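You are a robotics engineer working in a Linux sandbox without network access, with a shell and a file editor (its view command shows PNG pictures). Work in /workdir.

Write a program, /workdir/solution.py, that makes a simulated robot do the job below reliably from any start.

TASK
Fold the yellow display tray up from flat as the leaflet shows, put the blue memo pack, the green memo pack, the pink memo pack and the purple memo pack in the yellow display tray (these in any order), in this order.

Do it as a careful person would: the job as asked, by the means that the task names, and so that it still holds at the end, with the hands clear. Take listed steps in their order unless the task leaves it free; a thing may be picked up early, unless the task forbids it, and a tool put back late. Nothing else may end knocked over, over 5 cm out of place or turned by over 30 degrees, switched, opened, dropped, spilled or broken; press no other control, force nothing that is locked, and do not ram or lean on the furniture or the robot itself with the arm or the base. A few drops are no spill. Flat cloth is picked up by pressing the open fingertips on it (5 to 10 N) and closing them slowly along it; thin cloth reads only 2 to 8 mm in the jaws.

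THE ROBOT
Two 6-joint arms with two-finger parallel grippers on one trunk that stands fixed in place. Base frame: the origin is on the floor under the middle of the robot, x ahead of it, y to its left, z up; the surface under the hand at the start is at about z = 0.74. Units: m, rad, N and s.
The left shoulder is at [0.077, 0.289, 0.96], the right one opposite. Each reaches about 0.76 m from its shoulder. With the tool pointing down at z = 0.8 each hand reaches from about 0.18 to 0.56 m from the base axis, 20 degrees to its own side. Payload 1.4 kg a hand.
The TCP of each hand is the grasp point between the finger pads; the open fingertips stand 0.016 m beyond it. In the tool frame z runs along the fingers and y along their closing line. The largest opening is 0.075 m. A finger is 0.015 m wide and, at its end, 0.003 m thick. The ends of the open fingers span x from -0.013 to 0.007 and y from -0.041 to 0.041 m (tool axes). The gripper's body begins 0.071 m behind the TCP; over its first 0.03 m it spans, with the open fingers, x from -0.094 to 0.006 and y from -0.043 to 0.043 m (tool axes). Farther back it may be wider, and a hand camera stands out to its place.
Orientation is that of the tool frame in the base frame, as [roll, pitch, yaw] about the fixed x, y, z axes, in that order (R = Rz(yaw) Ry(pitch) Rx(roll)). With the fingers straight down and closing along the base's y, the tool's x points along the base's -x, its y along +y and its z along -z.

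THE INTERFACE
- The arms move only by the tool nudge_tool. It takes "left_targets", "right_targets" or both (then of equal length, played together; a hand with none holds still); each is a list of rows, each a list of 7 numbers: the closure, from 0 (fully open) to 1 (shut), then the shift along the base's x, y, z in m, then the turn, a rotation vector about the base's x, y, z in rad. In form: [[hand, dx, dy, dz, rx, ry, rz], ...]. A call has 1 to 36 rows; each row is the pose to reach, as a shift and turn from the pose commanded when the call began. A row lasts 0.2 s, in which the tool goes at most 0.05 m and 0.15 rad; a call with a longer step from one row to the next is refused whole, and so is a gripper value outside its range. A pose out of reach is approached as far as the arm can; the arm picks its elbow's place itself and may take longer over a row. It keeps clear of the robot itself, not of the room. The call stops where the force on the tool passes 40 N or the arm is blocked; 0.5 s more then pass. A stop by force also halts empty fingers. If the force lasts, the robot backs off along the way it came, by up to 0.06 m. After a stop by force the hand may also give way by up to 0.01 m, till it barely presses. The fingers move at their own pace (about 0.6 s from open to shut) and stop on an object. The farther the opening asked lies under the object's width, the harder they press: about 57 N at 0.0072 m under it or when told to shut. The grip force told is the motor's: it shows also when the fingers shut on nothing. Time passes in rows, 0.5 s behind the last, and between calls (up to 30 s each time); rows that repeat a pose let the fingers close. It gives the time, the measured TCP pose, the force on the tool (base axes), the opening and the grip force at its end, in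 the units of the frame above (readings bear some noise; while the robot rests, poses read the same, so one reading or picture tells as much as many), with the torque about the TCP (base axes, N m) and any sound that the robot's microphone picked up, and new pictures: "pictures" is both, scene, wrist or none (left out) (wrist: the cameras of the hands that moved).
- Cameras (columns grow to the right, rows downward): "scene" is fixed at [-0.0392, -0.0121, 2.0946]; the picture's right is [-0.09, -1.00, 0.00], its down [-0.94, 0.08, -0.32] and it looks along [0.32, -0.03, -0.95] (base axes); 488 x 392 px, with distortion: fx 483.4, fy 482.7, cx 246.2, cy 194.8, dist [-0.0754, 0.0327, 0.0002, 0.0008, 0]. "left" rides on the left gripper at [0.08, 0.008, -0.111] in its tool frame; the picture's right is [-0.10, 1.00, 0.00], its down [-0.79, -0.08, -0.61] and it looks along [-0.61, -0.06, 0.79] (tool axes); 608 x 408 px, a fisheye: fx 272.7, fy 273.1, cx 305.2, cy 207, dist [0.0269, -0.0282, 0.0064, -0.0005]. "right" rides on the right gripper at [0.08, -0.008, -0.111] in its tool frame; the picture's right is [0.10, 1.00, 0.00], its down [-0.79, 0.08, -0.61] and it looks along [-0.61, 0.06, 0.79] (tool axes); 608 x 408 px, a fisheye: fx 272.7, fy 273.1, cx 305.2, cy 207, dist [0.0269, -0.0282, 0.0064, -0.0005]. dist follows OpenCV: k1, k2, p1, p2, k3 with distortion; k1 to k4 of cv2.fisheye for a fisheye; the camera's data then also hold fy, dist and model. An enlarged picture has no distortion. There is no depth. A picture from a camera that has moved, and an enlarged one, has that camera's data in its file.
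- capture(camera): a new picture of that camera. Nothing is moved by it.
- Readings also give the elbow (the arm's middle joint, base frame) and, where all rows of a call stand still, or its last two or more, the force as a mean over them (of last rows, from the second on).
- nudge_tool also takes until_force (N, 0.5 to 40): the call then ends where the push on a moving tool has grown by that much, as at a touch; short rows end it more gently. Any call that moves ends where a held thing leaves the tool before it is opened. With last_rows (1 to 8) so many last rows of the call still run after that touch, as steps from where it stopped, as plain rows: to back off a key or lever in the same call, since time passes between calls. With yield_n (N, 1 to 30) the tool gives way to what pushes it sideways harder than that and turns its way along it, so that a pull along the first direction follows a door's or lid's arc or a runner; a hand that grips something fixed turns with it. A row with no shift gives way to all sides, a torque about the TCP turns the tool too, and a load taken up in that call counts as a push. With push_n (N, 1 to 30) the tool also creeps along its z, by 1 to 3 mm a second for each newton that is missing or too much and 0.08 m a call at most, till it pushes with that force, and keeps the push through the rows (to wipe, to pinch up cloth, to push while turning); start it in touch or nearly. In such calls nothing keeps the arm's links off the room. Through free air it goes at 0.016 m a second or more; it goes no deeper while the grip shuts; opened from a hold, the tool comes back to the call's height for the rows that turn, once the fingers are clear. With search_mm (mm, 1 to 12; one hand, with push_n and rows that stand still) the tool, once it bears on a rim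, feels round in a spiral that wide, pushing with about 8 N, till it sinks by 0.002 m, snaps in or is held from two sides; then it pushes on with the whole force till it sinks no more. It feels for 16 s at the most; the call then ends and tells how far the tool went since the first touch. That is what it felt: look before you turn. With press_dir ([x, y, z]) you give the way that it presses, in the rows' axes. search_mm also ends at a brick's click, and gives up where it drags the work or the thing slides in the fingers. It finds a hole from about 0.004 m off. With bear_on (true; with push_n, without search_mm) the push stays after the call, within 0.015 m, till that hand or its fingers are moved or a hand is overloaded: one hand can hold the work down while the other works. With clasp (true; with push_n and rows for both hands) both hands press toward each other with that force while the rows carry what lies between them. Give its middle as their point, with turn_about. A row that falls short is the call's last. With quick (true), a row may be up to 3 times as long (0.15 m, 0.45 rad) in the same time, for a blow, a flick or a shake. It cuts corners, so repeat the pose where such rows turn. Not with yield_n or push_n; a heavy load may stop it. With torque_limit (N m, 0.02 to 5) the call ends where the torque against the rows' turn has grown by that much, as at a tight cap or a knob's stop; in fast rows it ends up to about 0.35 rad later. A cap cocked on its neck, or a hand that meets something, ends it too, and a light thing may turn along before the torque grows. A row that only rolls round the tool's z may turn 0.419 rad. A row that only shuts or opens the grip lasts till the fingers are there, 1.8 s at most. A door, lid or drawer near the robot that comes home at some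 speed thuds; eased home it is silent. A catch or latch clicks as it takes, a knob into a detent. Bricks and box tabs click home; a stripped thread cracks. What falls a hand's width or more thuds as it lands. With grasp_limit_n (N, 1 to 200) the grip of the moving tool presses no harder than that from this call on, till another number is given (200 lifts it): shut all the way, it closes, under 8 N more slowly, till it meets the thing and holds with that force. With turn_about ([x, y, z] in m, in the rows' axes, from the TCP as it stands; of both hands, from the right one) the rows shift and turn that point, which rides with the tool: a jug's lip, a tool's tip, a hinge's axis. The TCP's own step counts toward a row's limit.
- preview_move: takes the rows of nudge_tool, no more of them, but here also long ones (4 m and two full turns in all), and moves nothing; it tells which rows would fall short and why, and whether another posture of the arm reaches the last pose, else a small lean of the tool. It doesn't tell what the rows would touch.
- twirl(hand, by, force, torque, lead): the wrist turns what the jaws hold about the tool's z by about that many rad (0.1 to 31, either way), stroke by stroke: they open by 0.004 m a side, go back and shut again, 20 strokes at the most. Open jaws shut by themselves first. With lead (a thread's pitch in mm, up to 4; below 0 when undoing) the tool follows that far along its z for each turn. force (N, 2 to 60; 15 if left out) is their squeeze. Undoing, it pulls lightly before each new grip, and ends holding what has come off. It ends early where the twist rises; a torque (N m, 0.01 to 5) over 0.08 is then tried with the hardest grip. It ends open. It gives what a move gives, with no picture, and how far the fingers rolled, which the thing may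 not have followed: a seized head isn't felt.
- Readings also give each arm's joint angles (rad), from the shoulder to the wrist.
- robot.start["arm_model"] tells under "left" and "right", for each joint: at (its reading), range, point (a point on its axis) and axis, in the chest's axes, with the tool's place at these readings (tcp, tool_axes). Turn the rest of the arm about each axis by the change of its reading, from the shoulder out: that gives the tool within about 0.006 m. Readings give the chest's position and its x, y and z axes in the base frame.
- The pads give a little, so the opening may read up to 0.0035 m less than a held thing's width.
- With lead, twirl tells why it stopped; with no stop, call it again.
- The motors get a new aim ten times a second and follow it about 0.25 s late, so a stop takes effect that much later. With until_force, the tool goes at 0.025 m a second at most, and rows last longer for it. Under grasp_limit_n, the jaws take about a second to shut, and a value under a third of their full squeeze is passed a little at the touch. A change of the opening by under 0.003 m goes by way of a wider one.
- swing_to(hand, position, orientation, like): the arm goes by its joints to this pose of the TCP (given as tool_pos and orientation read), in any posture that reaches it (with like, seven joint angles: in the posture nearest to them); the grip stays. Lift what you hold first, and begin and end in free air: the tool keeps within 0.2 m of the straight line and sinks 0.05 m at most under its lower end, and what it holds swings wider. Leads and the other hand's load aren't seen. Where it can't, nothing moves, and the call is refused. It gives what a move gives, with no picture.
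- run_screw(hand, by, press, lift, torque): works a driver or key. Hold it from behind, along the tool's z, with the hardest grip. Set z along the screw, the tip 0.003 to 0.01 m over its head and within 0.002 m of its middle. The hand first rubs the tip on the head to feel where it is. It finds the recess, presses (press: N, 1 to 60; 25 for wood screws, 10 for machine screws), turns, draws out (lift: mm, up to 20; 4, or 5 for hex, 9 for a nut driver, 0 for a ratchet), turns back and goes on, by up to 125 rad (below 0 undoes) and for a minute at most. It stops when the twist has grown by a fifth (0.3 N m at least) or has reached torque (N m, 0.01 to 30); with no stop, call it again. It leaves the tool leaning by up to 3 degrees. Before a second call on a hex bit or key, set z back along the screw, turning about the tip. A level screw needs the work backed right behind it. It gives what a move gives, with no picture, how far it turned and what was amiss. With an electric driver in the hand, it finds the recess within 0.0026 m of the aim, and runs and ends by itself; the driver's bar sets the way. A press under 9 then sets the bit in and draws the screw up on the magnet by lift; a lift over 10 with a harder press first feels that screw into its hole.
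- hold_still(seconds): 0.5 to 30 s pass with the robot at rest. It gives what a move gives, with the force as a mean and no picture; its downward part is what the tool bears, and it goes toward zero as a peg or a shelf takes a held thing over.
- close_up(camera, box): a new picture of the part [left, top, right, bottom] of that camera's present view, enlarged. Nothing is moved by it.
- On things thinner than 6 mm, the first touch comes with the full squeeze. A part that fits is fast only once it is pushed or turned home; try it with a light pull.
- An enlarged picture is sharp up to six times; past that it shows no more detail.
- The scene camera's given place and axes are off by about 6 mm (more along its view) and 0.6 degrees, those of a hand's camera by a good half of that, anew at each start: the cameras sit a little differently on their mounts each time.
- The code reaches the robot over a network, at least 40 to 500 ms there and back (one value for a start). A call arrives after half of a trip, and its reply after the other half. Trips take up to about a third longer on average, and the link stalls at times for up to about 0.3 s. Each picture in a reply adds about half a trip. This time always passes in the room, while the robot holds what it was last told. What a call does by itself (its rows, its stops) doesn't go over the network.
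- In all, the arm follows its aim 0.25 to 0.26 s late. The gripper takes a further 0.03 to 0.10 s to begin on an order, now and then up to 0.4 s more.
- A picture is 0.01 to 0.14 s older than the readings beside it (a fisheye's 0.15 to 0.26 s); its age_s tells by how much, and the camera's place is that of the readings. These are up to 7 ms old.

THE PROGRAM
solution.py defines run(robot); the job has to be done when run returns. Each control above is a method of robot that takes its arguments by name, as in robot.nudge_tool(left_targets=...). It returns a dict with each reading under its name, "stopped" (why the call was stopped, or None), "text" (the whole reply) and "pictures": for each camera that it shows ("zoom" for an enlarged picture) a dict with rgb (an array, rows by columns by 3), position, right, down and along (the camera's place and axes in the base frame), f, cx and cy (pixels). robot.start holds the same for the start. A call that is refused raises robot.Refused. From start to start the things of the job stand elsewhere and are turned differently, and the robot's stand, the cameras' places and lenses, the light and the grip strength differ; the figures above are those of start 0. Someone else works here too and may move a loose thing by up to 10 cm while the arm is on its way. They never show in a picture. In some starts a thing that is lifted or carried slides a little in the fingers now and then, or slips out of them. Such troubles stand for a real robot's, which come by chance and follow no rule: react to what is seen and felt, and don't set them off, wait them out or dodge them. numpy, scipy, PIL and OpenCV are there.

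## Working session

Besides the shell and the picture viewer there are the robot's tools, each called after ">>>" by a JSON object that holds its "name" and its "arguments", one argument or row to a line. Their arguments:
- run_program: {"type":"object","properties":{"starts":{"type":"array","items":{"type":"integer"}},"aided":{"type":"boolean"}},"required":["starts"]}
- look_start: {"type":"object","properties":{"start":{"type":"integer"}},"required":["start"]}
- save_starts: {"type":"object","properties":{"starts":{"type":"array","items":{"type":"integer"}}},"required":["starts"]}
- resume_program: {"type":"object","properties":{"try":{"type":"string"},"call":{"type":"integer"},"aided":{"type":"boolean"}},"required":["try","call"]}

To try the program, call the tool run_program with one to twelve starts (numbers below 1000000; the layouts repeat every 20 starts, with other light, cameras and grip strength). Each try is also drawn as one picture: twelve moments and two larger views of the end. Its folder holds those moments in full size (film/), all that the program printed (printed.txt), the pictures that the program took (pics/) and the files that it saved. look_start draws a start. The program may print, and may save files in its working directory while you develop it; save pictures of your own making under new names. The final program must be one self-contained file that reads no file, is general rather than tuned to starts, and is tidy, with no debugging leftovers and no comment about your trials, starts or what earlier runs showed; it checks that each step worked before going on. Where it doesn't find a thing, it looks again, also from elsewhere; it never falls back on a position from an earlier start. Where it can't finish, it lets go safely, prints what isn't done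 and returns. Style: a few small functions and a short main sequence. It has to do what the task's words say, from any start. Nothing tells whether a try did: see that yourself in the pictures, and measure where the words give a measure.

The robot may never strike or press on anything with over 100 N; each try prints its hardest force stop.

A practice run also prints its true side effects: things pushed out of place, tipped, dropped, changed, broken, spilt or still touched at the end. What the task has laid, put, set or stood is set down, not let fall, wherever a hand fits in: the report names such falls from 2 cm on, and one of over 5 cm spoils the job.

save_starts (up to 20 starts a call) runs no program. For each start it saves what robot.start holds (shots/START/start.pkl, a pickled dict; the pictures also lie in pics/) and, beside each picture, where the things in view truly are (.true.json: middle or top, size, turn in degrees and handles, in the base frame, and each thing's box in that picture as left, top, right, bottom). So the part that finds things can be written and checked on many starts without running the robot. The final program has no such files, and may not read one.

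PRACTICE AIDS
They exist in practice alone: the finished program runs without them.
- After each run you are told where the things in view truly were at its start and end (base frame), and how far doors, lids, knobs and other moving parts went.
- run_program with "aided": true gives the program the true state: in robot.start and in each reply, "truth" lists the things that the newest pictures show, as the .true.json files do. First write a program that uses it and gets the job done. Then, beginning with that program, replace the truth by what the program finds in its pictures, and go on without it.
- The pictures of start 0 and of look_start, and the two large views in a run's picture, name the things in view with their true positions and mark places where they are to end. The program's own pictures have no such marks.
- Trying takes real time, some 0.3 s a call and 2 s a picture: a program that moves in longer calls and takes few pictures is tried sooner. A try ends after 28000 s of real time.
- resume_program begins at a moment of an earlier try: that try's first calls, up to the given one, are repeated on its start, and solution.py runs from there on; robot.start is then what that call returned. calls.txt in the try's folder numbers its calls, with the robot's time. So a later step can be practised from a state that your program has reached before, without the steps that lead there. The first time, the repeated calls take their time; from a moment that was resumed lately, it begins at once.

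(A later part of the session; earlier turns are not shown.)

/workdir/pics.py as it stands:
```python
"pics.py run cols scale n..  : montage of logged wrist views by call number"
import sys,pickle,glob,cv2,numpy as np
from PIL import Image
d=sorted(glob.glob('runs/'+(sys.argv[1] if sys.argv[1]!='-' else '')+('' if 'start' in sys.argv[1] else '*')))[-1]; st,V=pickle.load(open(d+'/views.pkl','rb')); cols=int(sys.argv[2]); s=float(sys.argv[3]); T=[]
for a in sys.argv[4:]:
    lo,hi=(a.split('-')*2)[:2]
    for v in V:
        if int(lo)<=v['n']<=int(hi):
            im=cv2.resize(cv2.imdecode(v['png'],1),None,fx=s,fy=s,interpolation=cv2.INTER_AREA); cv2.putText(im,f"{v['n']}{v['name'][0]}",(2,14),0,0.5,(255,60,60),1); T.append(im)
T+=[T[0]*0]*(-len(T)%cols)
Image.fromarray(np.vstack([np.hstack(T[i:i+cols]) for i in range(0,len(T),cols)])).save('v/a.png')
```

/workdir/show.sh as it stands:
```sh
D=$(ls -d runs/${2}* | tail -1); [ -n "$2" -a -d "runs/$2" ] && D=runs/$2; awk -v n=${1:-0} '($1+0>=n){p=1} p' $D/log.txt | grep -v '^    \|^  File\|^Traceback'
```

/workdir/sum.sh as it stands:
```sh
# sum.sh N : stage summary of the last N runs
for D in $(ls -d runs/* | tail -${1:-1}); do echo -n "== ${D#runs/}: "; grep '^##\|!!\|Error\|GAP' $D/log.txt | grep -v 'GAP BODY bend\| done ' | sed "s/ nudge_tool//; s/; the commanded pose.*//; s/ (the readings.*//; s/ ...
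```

>>> {"name": "run_program", "arguments": {
  "starts": [33,26,21,22,23,27],
  "aided": true
}}

```text
start 33: the program ran to its end; ended at 882 s after 373 calls; force stops 1, the hardest at 40 N; side effects: none; picture: runs/060_start33/film.png
truly, at the start (base frame, m): yellow display tray middle [0.34, -0.095, 0.741], turned -93.0 degrees; blue memo pack middle [0.216, 0.253, 0.754], turned -63.0 degrees; yellow display tray inside top [0.344, -0.095, 0.743], turned -93.0 degrees; green memo pack middle [0.412, 0.216, 0.754], turned 27.0 degrees; pink memo pack middle [0.252, -0.363, 0.754], turned 63.0 degrees; purple memo pack middle [0.506, -0.39, 0.754], turned 173.0 degrees; yellow display tray right outer wall middle [0.333, -0.237, 0.741], turned to 0.0 degrees (shut 90.0, open 0.0); yellow display tray left front ear middle [0.227, 0.071, 0.741], turned to 0.0 degrees (shut 90.0, open 0.0); yellow display tray right wall top middle [0.331, -0.265, 0.741], turned to 0.0 degrees (shut 90.0, open 0.0); yellow display tray left outer wall middle [0.348, 0.047, 0.741], turned to 0.0 degrees (shut 90.0, open 0.0); yellow display tray right inner wall middle [0.33, -0.292, 0.741], turned to 0.0 degrees (shut 90.0, open 0.0); yellow display tray right back ear middle [0.453, -0.261, 0.741], turned to 0.0 degrees (shut 90.0, open 0.0); yellow display tray left wall top middle [0.349, 0.075, 0.741], turned to 0.0 degrees (shut 90.0, open 0.0); yellow display tray left inner wall middle [0.351, 0.101, 0.741], turned to 0.0 degrees (shut 90.0, open 0.0); yellow display tray front wall middle [0.217, -0.088, 0.741], turned to 0.0 degrees (shut 90.0, open 0.0); yellow display tray back wall middle [0.463, -0.102, 0.741], turned to 0.0 degrees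 (shut 90.0, open 0.0)
truly, at the end (base frame, m): yellow display tray middle [0.344, -0.004, 0.741], turned -90.0 degrees; blue memo pack middle [0.386, 0.051, 0.757], turned 180.0 degrees; yellow display tray inside top [0.348, -0.004, 0.743], turned -90.0 degrees; green memo pack middle [0.304, 0.054, 0.757], turned 0.0 degrees; pink memo pack middle [0.385, -0.056, 0.757], turned -179.0 degrees; purple memo pack middle [0.304, -0.055, 0.757], turned 180.0 degrees; yellow display tray left wall top middle [0.345, 0.112, 0.789], turned to 94.5 degrees (shut 90.0, open 0.0); yellow display tray right wall top middle [0.344, -0.119, 0.789], turned to 94.9 degrees (shut 90.0, open 0.0); yellow display tray left back ear middle [0.4, 0.111, 0.766], turned to 89.7 degrees (shut 90.0, open 0.0); yellow display tray left outer wall middle [0.345, 0.115, 0.766], turned to 89.4 degrees (shut 90.0, open 0.0); yellow display tray right back ear middle [0.399, -0.119, 0.766], turned to 89.7 degrees (shut 90.0, open 0.0); yellow display tray left inner wall middle [0.345, 0.108, 0.765], turned to 84.6 degrees (shut 90.0, open 0.0); yellow display tray right outer wall middle [0.344, -0.122, 0.766], turned to 89.4 degrees (shut 90.0, open 0.0); yellow display tray right inner wall middle [0.344, -0.115, 0.765], turned to 84.3 degrees (shut 90.0, open 0.0); yellow display tray left front ear middle [0.289, 0.112, 0.767], turned to 89.7 degrees (shut 90.0, open 0.0); yellow display tray right front ear middle [0.288, -0.119, 0.767], turned to 89.7 degrees (shut 90.0, open 0.0)
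truly, parts that move: yellow display tray right outer wall turns from 90 (shut) to 0 (open) degrees: 0 at the start, 0 to 91 on the way, 89.4 at the end; yellow display tray left front ear turns from 90 (shut) to 0 (open) degrees: 0 at the start, -9.1 to 147.8 on the way, 89.7 at the end; yellow display tray right wall top turns from 90 (shut) to 0 (open) degrees: 0 at the start, -0.3 to 99.1 on the way, 94.9 at the end; yellow display tray left outer wall turns from 90 (shut) to 0 (open) degrees: 0 at the start, -0.1 to 91.3 on the way, 89.4 at the end; yellow display tray right inner wall turns from 90 (shut) to 0 (open) degrees: 0 at the start, 0 to 110 on the way, 84.3 at the end; yellow display tray right back ear turns from 90 (shut) to 0 (open) degrees: 0 at the start, 0 to 145.7 on the way, 89.7 at the end; yellow display tray left wall top turns from 90 (shut) to 0 (open) degrees: 0 at the start, -0.1 to 99.8 on the way, 94.5 at the end; yellow display tray left inner wall turns from 90 (shut) to 0 (open) degrees: 0 at the start, 0 to 109.8 on the way, 84.6 at the end

start 26: the program ran to its end; ended at 863 s after 368 calls; force stops 0; side effects: none; picture: runs/060_start26/film.png
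truly, at the start (base frame, m): yellow display tray middle [0.412, -0.182, 0.741], turned 113.0 degrees; blue memo pack middle [0.422, 0.198, 0.754], turned 139.0 degrees; yellow display tray inside top [0.408, -0.184, 0.743], turned 113.0 degrees; green memo pack middle [0.627, 0.207, 0.754], turned -144.0 degrees; pink memo pack middle [0.508, -0.473, 0.754], turned 4.0 degrees; purple memo pack middle [0.695, -0.434, 0.754], turned 37.0 degrees; yellow display tray right inner wall middle [0.334, -0.002, 0.741], turned to 0.0 degrees (shut 90.0, open 0.0); yellow display tray right wall top middle [0.344, -0.026, 0.741], turned to 0.0 degrees (shut 90.0, open 0.0); yellow display tray right back ear middle [0.237, -0.084, 0.741], turned to 0.0 degrees (shut 90.0, open 0.0); yellow display tray right outer wall middle [0.355, -0.051, 0.741], turned to 0.0 degrees (shut 90.0, open 0.0); yellow display tray right front ear middle [0.46, 0.013, 0.741], turned to 0.0 degrees (shut 90.0, open 0.0); yellow display tray left back ear middle [0.364, -0.377, 0.741], turned to 0.0 degrees (shut 90.0, open 0.0); yellow display tray back wall middle [0.299, -0.231, 0.741], turned to 0.0 degrees (shut 90.0, open 0.0); yellow display tray front wall middle [0.525, -0.133, 0.741], turned to 0.0 degrees (shut 90.0, open 0.0); yellow display tray left inner wall middle [0.49, -0.363, 0.741], turned to 0.0 degrees (shut 90.0, open 0.0); yellow display tray left wall top middle [0.479, -0.338, 0.741], turned to 0.0 degrees (shut 90.0, open 0.0)
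truly, at the end (base frame, m): yellow display tray middle [0.362, 0.004, 0.741], turned 90.0 degrees; blue memo pack middle [0.403, 0.061, 0.757], turned 0.0 degrees; yellow display tray inside top [0.358, 0.004, 0.743], turned 90.0 degrees; green memo pack middle [0.326, 0.061, 0.757], turned -180.0 degrees; pink memo pack middle [0.403, -0.048, 0.757], turned -180.0 degrees; purple memo pack middle [0.323, -0.051, 0.757], turned -180.0 degrees; yellow display tray right wall top middle [0.362, 0.119, 0.789], turned to 93.1 degrees (shut 90.0, open 0.0); yellow display tray right outer wall middle [0.362, 0.123, 0.766], turned to 89.4 degrees (shut 90.0, open 0.0); yellow display tray left wall top middle [0.362, -0.111, 0.789], turned to 94.9 degrees (shut 90.0, open 0.0); yellow display tray right front ear middle [0.416, 0.119, 0.765], turned to 89.7 degrees (shut 90.0, open 0.0); yellow display tray right inner wall middle [0.362, 0.116, 0.766], turned to 86.0 degrees (shut 90.0, open 0.0); yellow display tray right back ear middle [0.306, 0.119, 0.767], turned to 89.7 degrees (shut 90.0, open 0.0); yellow display tray left outer wall middle [0.362, -0.114, 0.766], turned to 89.4 degrees (shut 90.0, open 0.0); yellow display tray left front ear middle [0.417, -0.111, 0.765], turned to 89.7 degrees (shut 90.0, open 0.0); yellow display tray left inner wall middle [0.362, -0.107, 0.765], turned to 84.3 degrees (shut 90.0, open 0.0); yellow display tray left back ear middle [0.306, -0.111, 0.767], turned to 89.7 degrees (shut 90.0, open 0.0)
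truly, parts that move: yellow display tray right inner wall turns from 90 (shut) to 0 (open) degrees: 0 at the start, 0 to 110.7 on the way, 86 at the end; yellow display tray right wall top turns from 90 (shut) to 0 (open) degrees: 0 at the start, -0.1 to 98.6 on the way, 93.1 at the end; yellow display tray right back ear turns from 90 (shut) to 0 (open) degrees: 0 at the start, -10.5 to 141.2 on the way, 89.7 at the end; yellow display tray right outer wall turns from 90 (shut) to 0 (open) degrees: 0 at the start, 0 to 90.9 on the way, 89.4 at the end; yellow display tray right front ear turns from 90 (shut) to 0 (open) degrees: 0 at the start, 0 to 162.9 on the way, 89.7 at the end; yellow display tray left back ear turns from 90 (shut) to 0 (open) degrees: 0 at the start, -10.5 to 142.4 on the way, 89.7 at the end; yellow display tray back wall turns from 90 (shut) to 0 (open) degrees: 0 at the start, 0 to 135.6 on the way, 86.1 at the end; yellow display tray front wall turns from 90 (shut) to 0 (open) degrees: 0 at the start, 0 to 94.3 on the way, 88.4 at the end

start 21: the program ran to its end; ended at 930 s after 357 calls; force stops 0; side effects: none; picture: runs/060_start21/film.png
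truly, at the start (base frame, m): yellow display tray middle [0.358, -0.041, 0.741], turned -86.0 degrees; blue memo pack middle [0.297, 0.305, 0.754], turned 113.0 degrees; yellow display tray inside top [0.362, -0.04, 0.743], turned -86.0 degrees; green memo pack middle [0.547, 0.327, 0.754], turned 66.0 degrees; pink memo pack middle [0.316, -0.339, 0.754], turned 38.0 degrees; purple memo pack middle [0.487, -0.34, 0.754], turned -24.0 degrees; yellow display tray left outer wall middle [0.347, 0.101, 0.741], turned to 0.0 degrees (shut 90.0, open 0.0); yellow display tray left wall top middle [0.345, 0.129, 0.741], turned to 0.0 degrees (shut 90.0, open 0.0); yellow display tray left inner wall middle [0.343, 0.155, 0.741], turned to 0.0 degrees (shut 90.0, open 0.0); yellow display tray left front ear middle [0.224, 0.109, 0.741], turned to 0.0 degrees (shut 90.0, open 0.0); yellow display tray right outer wall middle [0.369, -0.183, 0.741], turned to 0.0 degrees (shut 90.0, open 0.0); yellow display tray right front ear middle [0.249, -0.21, 0.741], turned to 0.0 degrees (shut 90.0, open 0.0); yellow display tray right wall top middle [0.371, -0.21, 0.741], turned to 0.0 degrees (shut 90.0, open 0.0); yellow display tray front wall middle [0.235, -0.05, 0.741], turned to 0.0 degrees (shut 90.0, open 0.0); yellow display tray left back ear middle [0.467, 0.128, 0.741], turned to 0.0 degrees (shut 90.0, open 0.0); yellow display tray right inner wall middle [0.373, -0.237, 0.741], turned to 0.0 degrees (shut 90.0, open 0.0)
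truly, at the end (base frame, m): yellow display tray middle [0.358, 0.007, 0.741], turned -90.0 degrees; blue memo pack middle [0.399, 0.062, 0.757], turned 0.0 degrees; yellow display tray inside top [0.362, 0.007, 0.743], turned -90.0 degrees; green memo pack middle [0.319, 0.062, 0.757], turned 1.0 degrees; pink memo pack middle [0.395, -0.045, 0.757], turned -180.0 degrees; purple memo pack middle [0.316, -0.043, 0.757], turned 0.0 degrees; yellow display tray left wall top middle [0.358, 0.122, 0.789], turned to 94.8 degrees (shut 90.0, open 0.0); yellow display tray left outer wall middle [0.358, 0.126, 0.766], turned to 89.4 degrees (shut 90.0, open 0.0); yellow display tray right wall top middle [0.357, -0.108, 0.789], turned to 94.3 degrees (shut 90.0, open 0.0); yellow display tray left back ear middle [0.413, 0.122, 0.766], turned to 89.7 degrees (shut 90.0, open 0.0); yellow display tray left inner wall middle [0.358, 0.119, 0.765], turned to 84.3 degrees (shut 90.0, open 0.0); yellow display tray left front ear middle [0.303, 0.123, 0.767], turned to 89.7 degrees (shut 90.0, open 0.0); yellow display tray right outer wall middle [0.357, -0.111, 0.766], turned to 89.4 degrees (shut 90.0, open 0.0); yellow display tray right back ear middle [0.412, -0.108, 0.766], turned to 89.7 degrees (shut 90.0, open 0.0); yellow display tray right inner wall middle [0.357, -0.104, 0.765], turned to 84.8 degrees (shut 90.0, open 0.0); yellow display tray right front ear middle [0.302, -0.108, 0.767], turned to 89.7 degrees (shut 90.0, open 0.0)
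truly, parts that move: yellow display tray left outer wall turns from 90 (shut) to 0 (open) degrees: 0 at the start, -1.8 to 91 on the way, 89.4 at the end; yellow display tray left wall top turns from 90 (shut) to 0 (open) degrees: 0 at the start, -0.2 to 98.9 on the way, 94.8 at the end; yellow display tray left inner wall turns from 90 (shut) to 0 (open) degrees: 0 at the start, 0 to 109.3 on the way, 84.3 at the end; yellow display tray left front ear turns from 90 (shut) to 0 (open) degrees: 0 at the start, -0.5 to 140.4 on the way, 89.7 at the end; yellow display tray right outer wall turns from 90 (shut) to 0 (open) degrees: 0 at the start, 0 to 91.7 on the way, 89.4 at the end; yellow display tray right front ear turns from 90 (shut) to 0 (open) degrees: 0 at the start, -1.9 to 144.1 on the way, 89.7 at the end; yellow display tray right wall top turns from 90 (shut) to 0 (open) degrees: 0 at the start, -0.3 to 99.9 on the way, 94.3 at the end; yellow display tray front wall turns from 90 (shut) to 0 (open) degrees: 0 at the start, 0 to 134.3 on the way, 86.1 at the end

start 22: the program ran to its end; ended at 867 s after 372 calls; force stops 0; side effects: none; picture: runs/060_start22/film.png
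truly, at the start (base frame, m): yellow display tray middle [0.411, -0.002, 0.741], turned -99.0 degrees; blue memo pack middle [0.431, 0.383, 0.754], turned 82.0 degrees; yellow display tray inside top [0.415, -0.003, 0.743], turned -99.0 degrees; green memo pack middle [0.429, 0.301, 0.754], turned -98.0 degrees; pink memo pack middle [0.424, -0.312, 0.754], turned -162.0 degrees; purple memo pack middle [0.709, -0.197, 0.754], turned -114.0 degrees; yellow display tray right front ear middle [0.265, -0.14, 0.741], turned to 0.0 degrees (shut 90.0, open 0.0); yellow display tray right outer wall middle [0.388, -0.142, 0.741], turned to 0.0 degrees (shut 90.0, open 0.0); yellow display tray right wall top middle [0.383, -0.169, 0.741], turned to 0.0 degrees (shut 90.0, open 0.0); yellow display tray right inner wall middle [0.379, -0.196, 0.741], turned to 0.0 degrees (shut 90.0, open 0.0); yellow display tray left front ear middle [0.317, 0.176, 0.741], turned to 0.0 degrees (shut 90.0, open 0.0); yellow display tray front wall middle [0.289, 0.018, 0.741], turned to 0.0 degrees (shut 90.0, open 0.0); yellow display tray left outer wall middle [0.434, 0.139, 0.741], turned to 0.0 degrees (shut 90.0, open 0.0); yellow display tray left wall top middle [0.438, 0.166, 0.741], turned to 0.0 degrees (shut 90.0, open 0.0); yellow display tray left inner wall middle [0.443, 0.192, 0.741], turned to 0.0 degrees (shut 90.0, open 0.0); yellow display tray right back ear middle [0.505, -0.179, 0.741], turned to 0.0 degrees (shut 90.0, open 0.0)
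truly, at the end (base frame, m): yellow display tray middle [0.381, 0.005, 0.741], turned -87.0 degrees; blue memo pack middle [0.423, 0.057, 0.757], turned 3.0 degrees; yellow display tray inside top [0.385, 0.006, 0.743], turned -87.0 degrees; green memo pack middle [0.34, 0.056, 0.757], turned -177.0 degrees; pink memo pack middle [0.427, -0.043, 0.757], turned 3.0 degrees; purple memo pack middle [0.345, -0.052, 0.757], turned 3.0 degrees; yellow display tray left wall top middle [0.376, 0.121, 0.789], turned to 92.3 degrees (shut 90.0, open 0.0); yellow display tray right wall top middle [0.386, -0.11, 0.789], turned to 90.8 degrees (shut 90.0, open 0.0); yellow display tray left outer wall middle [0.376, 0.124, 0.766], turned to 89.4 degrees (shut 90.0, open 0.0); yellow display tray left back ear middle [0.431, 0.123, 0.765], turned to 89.7 degrees (shut 90.0, open 0.0); yellow display tray left inner wall middle [0.376, 0.117, 0.766], turned to 86.8 degrees (shut 90.0, open 0.0); yellow display tray right outer wall middle [0.387, -0.113, 0.766], turned to 89.4 degrees (shut 90.0, open 0.0); yellow display tray left front ear middle [0.321, 0.118, 0.767], turned to 89.7 degrees (shut 90.0, open 0.0); yellow display tray right inner wall middle [0.386, -0.106, 0.766], turned to 88.3 degrees (shut 90.0, open 0.0); yellow display tray right back ear middle [0.441, -0.107, 0.765], turned to 89.7 degrees (shut 90.0, open 0.0); yellow display tray right front ear middle [0.331, -0.112, 0.767], turned to 89.7 degrees (shut 90.0, open 0.0)
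truly, parts that move: yellow display tray right front ear turns from 90 (shut) to 0 (open) degrees: 0 at the start, -7.7 to 139.1 on the way, 89.7 at the end; yellow display tray right outer wall turns from 90 (shut) to 0 (open) degrees: 0 at the start, 0 to 90.9 on the way, 89.4 at the end; yellow display tray right wall top turns from 90 (shut) to 0 (open) degrees: 0 at the start, -0.3 to 100 on the way, 90.8 at the end; yellow display tray right inner wall turns from 90 (shut) to 0 (open) degrees: 0 at the start, 0 to 110.6 on the way, 88.3 at the end; yellow display tray left front ear turns from 90 (shut) to 0 (open) degrees: 0 at the start, -7.7 to 146.5 on the way, 89.7 at the end; yellow display tray front wall turns from 90 (shut) to 0 (open) degrees: 0 at the start, 0 to 136 on the way, 86.1 at the end; yellow display tray left outer wall turns from 90 (shut) to 0 (open) degrees: 0 at the start, -0.2 to 91 on the way, 89.4 at the end; yellow display tray left wall top turns from 90 (shut) to 0 (open) degrees: 0 at the start, -0.4 to 99.2 on the way, 92.3 at the end

start 23: the program ran to its end; ended at 505 s after 216 calls; force stops 1, the hardest at 40 N; side effects: display is still touched; display right side is still touched; display right roll is still touched; picture: runs/060_start23/film.png
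truly, at the start (base frame, m): yellow display tray middle [0.361, -0.109, 0.741], turned -77.0 degrees; blue memo pack middle [0.441, 0.338, 0.754], turned 69.0 degrees; yellow display tray inside top [0.365, -0.108, 0.743], turned -77.0 degrees; green memo pack middle [0.562, 0.212, 0.754], turned -101.0 degrees; pink memo pack middle [0.33, -0.443, 0.754], turned 32.0 degrees; purple memo pack middle [0.624, -0.407, 0.754], turned 26.0 degrees; yellow display tray right outer wall middle [0.393, -0.248, 0.741], turned to 0.0 degrees (shut 90.0, open 0.0); yellow display tray right wall top middle [0.399, -0.275, 0.741], turned to 0.0 degrees (shut 90.0, open 0.0); yellow display tray right front ear middle [0.278, -0.292, 0.741], turned to 0.0 degrees (shut 90.0, open 0.0); yellow display tray right inner wall middle [0.405, -0.301, 0.741], turned to 0.0 degrees (shut 90.0, open 0.0); yellow display tray front wall middle [0.241, -0.136, 0.741], turned to 0.0 degrees (shut 90.0, open 0.0); yellow display tray right back ear middle [0.515, -0.238, 0.741], turned to 0.0 degrees (shut 90.0, open 0.0); yellow display tray back wall middle [0.482, -0.082, 0.741], turned to 0.0 degrees (shut 90.0, open 0.0); yellow display tray left outer wall middle [0.33, 0.03, 0.741], turned to 0.0 degrees (shut 90.0, open 0.0); yellow display tray left front ear middle [0.207, 0.02, 0.741], turned to 0.0 degrees (shut 90.0, open 0.0); yellow display tray left wall top middle [0.324, 0.057, 0.741], turned to 0.0 degrees (shut 90.0, open 0.0)
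truly, at the end (base frame, m): yellow display tray middle [0.259, 0.061, 0.822], turned -141.0 degrees; blue memo pack middle [0.441, 0.347, 0.754], turned 70.0 degrees; yellow display tray inside top [0.262, 0.058, 0.821], turned -141.0 degrees; green memo pack middle [0.562, 0.212, 0.754], turned -101.0 degrees; pink memo pack middle [0.33, -0.443, 0.754], turned 32.0 degrees; purple memo pack middle [0.624, -0.407, 0.754], turned 26.0 degrees; yellow display tray back wall middle [0.314, -0.021, 0.781], turned to 77.6 degrees (shut 90.0, open 0.0); yellow display tray left front ear middle [0.344, 0.167, 0.855], turned to 79.6 degrees (shut 90.0, open 0.0); yellow display tray left back ear middle [0.395, 0.082, 0.787], turned to 78.9 degrees (shut 90.0, open 0.0); yellow display tray front wall middle [0.229, 0.125, 0.9], turned to 80.6 degrees (shut 90.0, open 0.0); yellow display tray left inner wall middle [0.388, 0.122, 0.839], turned to 68.1 degrees (shut 90.0, open 0.0); yellow display tray left outer wall middle [0.371, 0.137, 0.809], turned to 47.7 degrees (shut 90.0, open 0.0); yellow display tray left wall top middle [0.394, 0.14, 0.822], turned to 31.0 degrees (shut 90.0, open 0.0); yellow display tray right back ear middle [0.202, -0.073, 0.837], turned to 72.3 degrees (shut 90.0, open 0.0); yellow display tray right outer wall middle [0.159, -0.028, 0.86], turned to 30.7 degrees (shut 90.0, open 0.0); yellow display tray right front ear middle [0.155, 0.017, 0.904], turned to 78.7 degrees (shut 90.0, open 0.0)
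truly, parts that move: yellow display tray right outer wall turns from 90 (shut) to 0 (open) degrees: 0 at the start, -1.6 to 91 on the way, 30.7 at the end; yellow display tray right wall top turns from 90 (shut) to 0 (open) degrees: 0 at the start, -0.3 to 9.4 on the way, 0.1 at the end; yellow display tray right front ear turns from 90 (shut) to 0 (open) degrees: 0 at the start, -7.2 to 147.1 on the way, 78.7 at the end; yellow display tray right inner wall turns from 90 (shut) to 0 (open) degrees: 0 at the start, 0 to 7.7 on the way, 0.5 at the end; yellow display tray front wall turns from 90 (shut) to 0 (open) degrees: 0 at the start, 0 to 134.1 on the way, 80.6 at the end; yellow display tray right back ear turns from 90 (shut) to 0 (open) degrees: 0 at the start, -1.7 to 146.6 on the way, 72.3 at the end; yellow display tray back wall turns from 90 (shut) to 0 (open) degrees: 0 at the start, 0 to 128.6 on the way, 77.6 at the end; yellow display tray left outer wall turns from 90 (shut) to 0 (open) degrees: 0 at the start, 0 to 90.9 on the way, 47.7 at the end
Not done, nor what comes after it: roll the end walls over and lock them (a pose was out of reach)

start 27: the program ran to its end; ended at 871 s after 352 calls; force stops 2, the hardest at 40 N; side effects: none; picture: runs/060_start27/film.png
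truly, at the start (base frame, m): yellow display tray middle [0.352, 0.023, 0.741], turned -86.0 degrees; blue memo pack middle [0.238, 0.399, 0.754], turned -57.0 degrees; yellow display tray inside top [0.356, 0.023, 0.743], turned -86.0 degrees; green memo pack middle [0.457, 0.378, 0.754], turned 33.0 degrees; pink memo pack middle [0.393, -0.23, 0.754], turned -83.0 degrees; purple memo pack middle [0.536, -0.302, 0.754], turned -16.0 degrees; yellow display tray left wall top middle [0.339, 0.192, 0.741], turned to 0.0 degrees (shut 90.0, open 0.0); yellow display tray left inner wall middle [0.337, 0.219, 0.741], turned to 0.0 degrees (shut 90.0, open 0.0); yellow display tray left outer wall middle [0.341, 0.165, 0.741], turned to 0.0 degrees (shut 90.0, open 0.0); yellow display tray right outer wall middle [0.362, -0.119, 0.741], turned to 0.0 degrees (shut 90.0, open 0.0); yellow display tray left back ear middle [0.462, 0.191, 0.741], turned to 0.0 degrees (shut 90.0, open 0.0); yellow display tray right wall top middle [0.364, -0.146, 0.741], turned to 0.0 degrees (shut 90.0, open 0.0); yellow display tray left front ear middle [0.219, 0.173, 0.741], turned to 0.0 degrees (shut 90.0, open 0.0); yellow display tray right inner wall middle [0.366, -0.173, 0.741], turned to 0.0 degrees (shut 90.0, open 0.0); yellow display tray right front ear middle [0.242, -0.145, 0.741], turned to 0.0 degrees (shut 90.0, open 0.0); yellow display tray front wall middle [0.229, 0.014, 0.741], turned to 0.0 degrees (shut 90.0, open 0.0)
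truly, at the end (base frame, m): yellow display tray middle [0.361, 0.009, 0.741], turned -90.0 degrees; blue memo pack middle [0.319, 0.069, 0.757], turned -180.0 degrees; yellow display tray inside top [0.365, 0.009, 0.743], turned -90.0 degrees; green memo pack middle [0.401, 0.065, 0.757], turned 1.0 degrees; pink memo pack middle [0.403, -0.043, 0.757], turned 0.0 degrees; purple memo pack middle [0.32, -0.043, 0.757], turned 0.0 degrees; yellow display tray left wall top middle [0.36, 0.125, 0.789], turned to 92.8 degrees (shut 90.0, open 0.0); yellow display tray left back ear middle [0.415, 0.125, 0.765], turned to 89.7 degrees (shut 90.0, open 0.0); yellow display tray left outer wall middle [0.36, 0.128, 0.766], turned to 89.4 degrees (shut 90.0, open 0.0); yellow display tray right wall top middle [0.362, -0.106, 0.789], turned to 94.8 degrees (shut 90.0, open 0.0); yellow display tray left inner wall middle [0.36, 0.121, 0.766], turned to 86.4 degrees (shut 90.0, open 0.0); yellow display tray left front ear middle [0.304, 0.124, 0.767], turned to 89.7 degrees (shut 90.0, open 0.0); yellow display tray right outer wall middle [0.362, -0.109, 0.766], turned to 89.4 degrees (shut 90.0, open 0.0); yellow display tray right back ear middle [0.416, -0.105, 0.765], turned to 89.7 degrees (shut 90.0, open 0.0); yellow display tray right inner wall middle [0.362, -0.102, 0.765], turned to 84.3 degrees (shut 90.0, open 0.0); yellow display tray right front ear middle [0.306, -0.106, 0.767], turned to 89.7 degrees (shut 90.0, open 0.0)
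truly, parts that move: yellow display tray left wall top turns from 90 (shut) to 0 (open) degrees: 0 at the start, -0.3 to 99 on the way, 92.8 at the end; yellow display tray left inner wall turns from 90 (shut) to 0 (open) degrees: 0 at the start, 0 to 110.7 on the way, 86.4 at the end; yellow display tray left outer wall turns from 90 (shut) to 0 (open) degrees: 0 at the start, -0.1 to 91.2 on the way, 89.4 at the end; yellow display tray right outer wall turns from 90 (shut) to 0 (open) degrees: 0 at the start, 0 to 91 on the way, 89.4 at the end; yellow display tray left back ear turns from 90 (shut) to 0 (open) degrees: 0 at the start, 0 to 152.9 on the way, 89.7 at the end; yellow display tray right wall top turns from 90 (shut) to 0 (open) degrees: 0 at the start, -0.5 to 99.4 on the way, 94.8 at the end; yellow display tray left front ear turns from 90 (shut) to 0 (open) degrees: 0 at the start, -4.3 to 144.1 on the way, 89.7 at the end; yellow display tray right inner wall turns from 90 (shut) to 0 (open) degrees: 0 at the start, -0.2 to 106.6 on the way, 84.3 at the end
```

```bash
cd /workdir && sh sum.sh 6 | cut -c1-700; grep -h mount runs/060*/log.txt | tr -d '\n'; echo; grep -n 'end_closed\|flap_up' runs/060_start23/log.txt | cut -c1-100
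```

```text
== 060_start21: walls 20;walls 38;84 ['r16 (right) left;T('the ear slipped');walls 122;ears-1 143;ears1 163;flap1 179;flap-1 195;211 ['r5 (left) left;214 cc;end1 217;237 cc;end-1 238;packs 261;packs 284;packs 307;packs 323;packs 346;
== 060_start22: walls 20;walls 36;walls 54;T('the ear is not between the fingers');walls 137;ears-1 158;ears1 178;flap1 194;flap-1 210;228 cc;end1 231;251 cc;end-1 252;packs 275;packs 298;packs 321;packs 338;packs 361;
== 060_start23: walls 22;walls 38;58 ['r6 (right) 40 N;walls 102;ears-1 122;ears1 142;flap1 158;flap-1 174;190 ['r6 (left) left;191 ['r2 (left) left;192 ['r2 (left) left;T('a hand ran into something');GAP BODY hold:701 (-17, 'right', 2, 12);198 ["right hand out of reach, approached as far as the arm can: row 13 (row 13: the arm would meet the robot's body; short by 0.026 m and 0.035 rad)";T("r13 (right hand): the arm was blocked (arm near the robot's body);GAP BODY hold:701 (-17, 'right', 2, 18);204 ["right hand out of reach, approached as far as the arm can: row 13 (row 13: the arm would meet the robot's body; short by 0.01 m and 0.017 rad)"];T('a pose was out of reach');GAP BODY let:588 (-
== 060_start26: walls 20;walls 38;walls 100;ears-1 121;ears1 141;flap1 157;flap-1 173;191 cc;end1 194;210 ['r5 (right) left;213 cc;end-1 216;packs 239;packs 255;packs 278;packs 294;packs 318;packs 334;packs 357;
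== 060_start27: walls 20;walls 36;walls 54;74 ['r5 (right) 40 N;117 ['r3 (right hand): the arm was blocked (hand on something outside);T('r3 (right hand): the arm was blocked (hand on something outside);ears-1 137;ears1 157;172 ['r6 (right) 40 N;flap1 174;flap-1 190;208 cc;end1 211;227 ['r5 (right) left;230 cc;end-1 233;packs 256;packs 279;packs 302;packs 318;packs 341;
== 060_start33: walls 20;walls 36;walls 56;walls 74;94 ['r6 (right) 40 N;walls 137;ears-1 158;ears1 178;flap1 194;flap-1 210;228 ['r15 (left) left;231 cc;end1 232;248 ['r6 (right) left;251 cc;end-1 254;packs 277;packs 300;packs 323;packs 339;packs 362;
   mount right [1.1 -1.3 1.8]   mount left [1.2 1.2 -1.3]   mount right [-0.6 1.9 8.2]   mount left [0 0 0]   mount right [-1.4 -1.1 4.5]   mount left [0 0 0]   mount right [0 0 0]   mount left [0 0 0]   mount right [5.9 2.2 -8.5]   mount left [-5.5 -1.8 -3.1]   mount right [0 0 0]   mount left [4 4.1 -3.2]
183:## flap_up (1,) went 158
190:## flap_up (1,) done 163
202:## flap_up (-1,) went 174
209:## flap_up (-1,) done 179
215:185 end_closed:1096 L[0 110 127] e[1 -0 2] F[-4 2 0] w60.1 T[373 -3 -2] z1 t0 fw=75 rfe=80 lfe=7
223:## TROUBLE end_closed Trouble('a hand ran into something')
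239:## TROUBLE end_closed Trouble("stopped in row 13 (right hand): the arm was blocked (arm near the
255:## TROUBLE end_closed Trouble('a pose was out of reach')
274:## TROUBLE end_closed Trouble('a pose was out of reach')
```

```bash
cd /workdir && sed -n '210,232p' runs/060_start23/log.txt | cut -c1-210; echo; sh show.sh 112 060_start27 | head -9 | cut -c1-170; python3 pics.py 060_start26 2 0.8 5 6; cp v/a.png v/b.png; python3 pics.py 060_start27 2 0.8 5 6; python3 -c "
from PIL import Image; import numpy as np
Image.fromarray(np.vstack([np.array(Image.open('v/'+n+'.png')) for n in 'ba'])).save('v/a.png')"
```

```text
180 hold_wall:701 R[106 -62 59] e[-1 0 -1] F[0 1 1] w50.4 T[366 6 -3] fw=75 rfe=80 lfe=79 rO=45 bw=77 rbe=79 lbe=79 lO=43
   fit [181] r 91 79 d [0 0 0.2] [351 10 -1] fw=76 rfe=78 lfe=83 rO=46 bw=76 rbe=81 lbe=81 lO=46 off [-0.2 0.1 -0.4 4.2 -1.3 2.1]
182 hold_wall:703 R[102 -63 17] e[3 -1 -0] F[6 3 -2] w2.7 T[369 4 -4] fw=75 rfe=80 lfe=79 rO=43 bw=89 rbe=87 lbe=79 lO=42
183 hold_wall:704 R[101 -62 19] e[2 0 2] F[-1 -1 -2] w2.7 T[368 5 -3] z1 t0 fw=75 rfe=80 lfe=79 rO=43 bw=89 rbe=86 lbe=79 lO=42
184 hold_wall:705 R[108 -71 13] e[-2 -1 -4] F[-5 -2 10] w2.7 T[373 -3 -2] z1 t0 fw=75 rfe=80 lfe=79 rO=43 bw=88 rbe=86 lbe=79 lO=42
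185 end_closed:1096 L[0 110 127] e[1 -0 2] F[-4 2 0] w60.1 T[373 -3 -2] z1 t0 fw=75 rfe=80 lfe=79 rO=43 bw=88 rbe=86 lbe=86 lO=42
   fit [186] l 168 165 d [3.2 8.5 1.2] [358 -8 1] fw=76 rfe=79 lfe=83 rO=42 bw=90 rbe=80 lbe=81 lO=43 off [0.5 -0.1 -0.3 2.9 -1 -0.3]
187 roll_flap:763 L[3 239 49] e[3 2 1] F[-0 -0 2] w60.9 T[373 -3 -2] z1 t0 fw=75 rfe=80 lfe=79 rO=43 bw=88 rbe=86 lbe=86 lO=42
189 roll_flap:764 L[-0 98 31] e[0 -8 6] F[-4 2 6] w42.2 T[373 -4 -2] fw=86 rfe=80 lfe=91 rO=43 bw=89 rbe=86 lbe=90 lO=91 lT=100 lI=24
  !! 190 nudge_tool ['stopped in row 6 (left hand): the held thing left the tool; the commanded pose is now the measured one']
  !! 191 nudge_tool ['stopped in row 2 (left hand): the held thing left the tool; the commanded pose is now the measured one']
  !! 192 nudge_tool ['stopped in row 2 (left hand): the held thing left the tool; the commanded pose is now the measured one']
192 roll_flap:765 L[2 103 15] e[2 -4 -1] F[-1 1 0] w24.8 T[373 -4 -2] z1 t0 fw=86 rfe=80 lfe=90 rO=43 bw=89 rbe=87 lbe=90 lO=89 lT=98 lI=60
## TROUBLE end_closed Trouble('a hand ran into something')
193 let_go:588 L[3 104 15] e[1 1 -0] F[-4 1 0] w46.2 R[103 -59 20] e[5 -1 5] F[1 1 -2] w22.9 T[375 2 -2] z1 t0 fw=84 rfe=80 lfe=89 rO=42 bw=84 rbe=82 lbe=89 lO=82 lT=63 lI=61
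194 let_go:589 L[3 102 87] e[2 -1 3] F[0 0 -3] w46.4 R[98 -58 85] e[-0 -0 1] F[0 -0 -3] w22.9 T[377 4 -2] z63 t4 fw=84 rfe=80 lfe=88 rO=42 bw=84 rbe=82 lbe=88 lO=81 lT=63 lI=58
195 overhead:559 L[3 120 178] e[42 -56 7] F[14 -25 -3] w26.5 R[65 -86 178] e[-28 73 13] F[-5 23 4] w10.9 T[377 4 -2] z63 t4 fw=84 rfe=80 lfe=90 rO=41 bw=86 rbe=83 lbe=90 lO=90 lT=40 lI=128
   fit [196, 197] l 21 9 d [-6.5 3.4 0 ] [230 51 42] rfe=79 lfe=83 rO=42 bw=82 rbe=80 lbe=81 lO=43 off [0.7 -0.1 -0.3 3.1 -0.8 -0.2] dr [-6 -9 -25 35 -7 -17]
   fit [196, 197] l 37 24 d [-6.6 0.6 -0.5] [233 52 42] rfe=79 lfe=83 rO=47 bw=78 rbe=80 lbe=81 lO=43 off [1 -0.1 -0.2 3.3 -1.5 -0.1] dr [-6 -9 -25 35 -7 -17]
   fit [196, 197] l 35 22 d [2.9 2.4 0.1] [232 51 41] rfe=79 lfe=83 rO=48 bw=75 rbe=80 lbe=81 lO=43 off [0.9 -0.1 -0.2 3.2 -1.3 -0.2] dr [-6 -9 -25 35 -7 -17]
   fit [196, 197] l 39 25 d [-6.4 0.2 -0.5] [233 52 42] fw=19 rfe=79 lfe=83 rO=47 bw=78 rbe=80 lbe=81 lO=43 off [1 -0.1 -0.2 3.3 -1.5 -0.1] dr [-6 -9 -25 35 -7 -17]
   fit [196, 197] l 33 25 d [1.4 1.4 0 ] [232 50 42] fw=19 rfe=79 lfe=83 rO=49 bw=76 rbe=80 lbe=81 lO=43 off [1 -0.1 -0.2 3.3 -1.5 -0.1] dr [-6 -9 -25 35 -7 -17]
   fit [196, 197] l 22 10 d [-6.3 1.4 -0.6] [233 50 43] fw=50 rfe=79 lfe=83 rO=46 bw=78 rbe=80 lbe=81 lO=43 off [1 -0.1 -0.2 3.3 -1.7 -0.1] dr [-6 -9 -25 35 -7 -17]

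112 crank:660 R[54 -44 36] e[4 -3 -5] F[12 2 -1] w73.7 T[366 7 -2] fw=80 rfe=-4 lfe=-4 bw=94
113 crank:660 R[54 -43 35] e[10 -3 -3] F[12 -1 2] w73.7 T[366 7 -2] fw=80 rfe=-4 lfe=-4 bw=94
114 crank:660 R[51 -44 35] e[8 -4 -3] F[13 1 0] w73.7 T[365 7 -3] fw=80 rfe=-4 lfe=-4 bw=94
115 crank:660 R[42 -47 33] e[3 -6 -3] F[9 -1 3] w73.7 T[360 8 -5] fw=80 rfe=-4 lfe=-4 bw=97
116 crank:660 R[43 -46 31] e[10 -6 1] F[10 -1 4] w73.5 T[360 8 -5] fw=80 rfe=-4 lfe=-4 bw=97
  !! 117 nudge_tool ['stopped in row 3 (right hand): the arm was blocked (hand on something outside); the commanded pose is now the measured one']
117 crank:660 R[51 -47 29] e[18 -6 -1] F[3 -1 -0] w73.0 T[357 8 -6] z1 t0 fw=80 rfe=-4 lfe=-4 bw=87
## TROUBLE walls_up Trouble('stopped in row 3 (right hand): the arm was blocked (hand on something outside); the commanded pose is now the measured one')
118 let_go:588 L[-8 36 10] e[-2 -8 5] F[1 0 5] w19.8 R[50 -47 28] e[-1 -0 -2] F[1 -2 3] w73.0 T[346 12 -9] fw=80 rfe=-4 lfe=-4 bw=72
```

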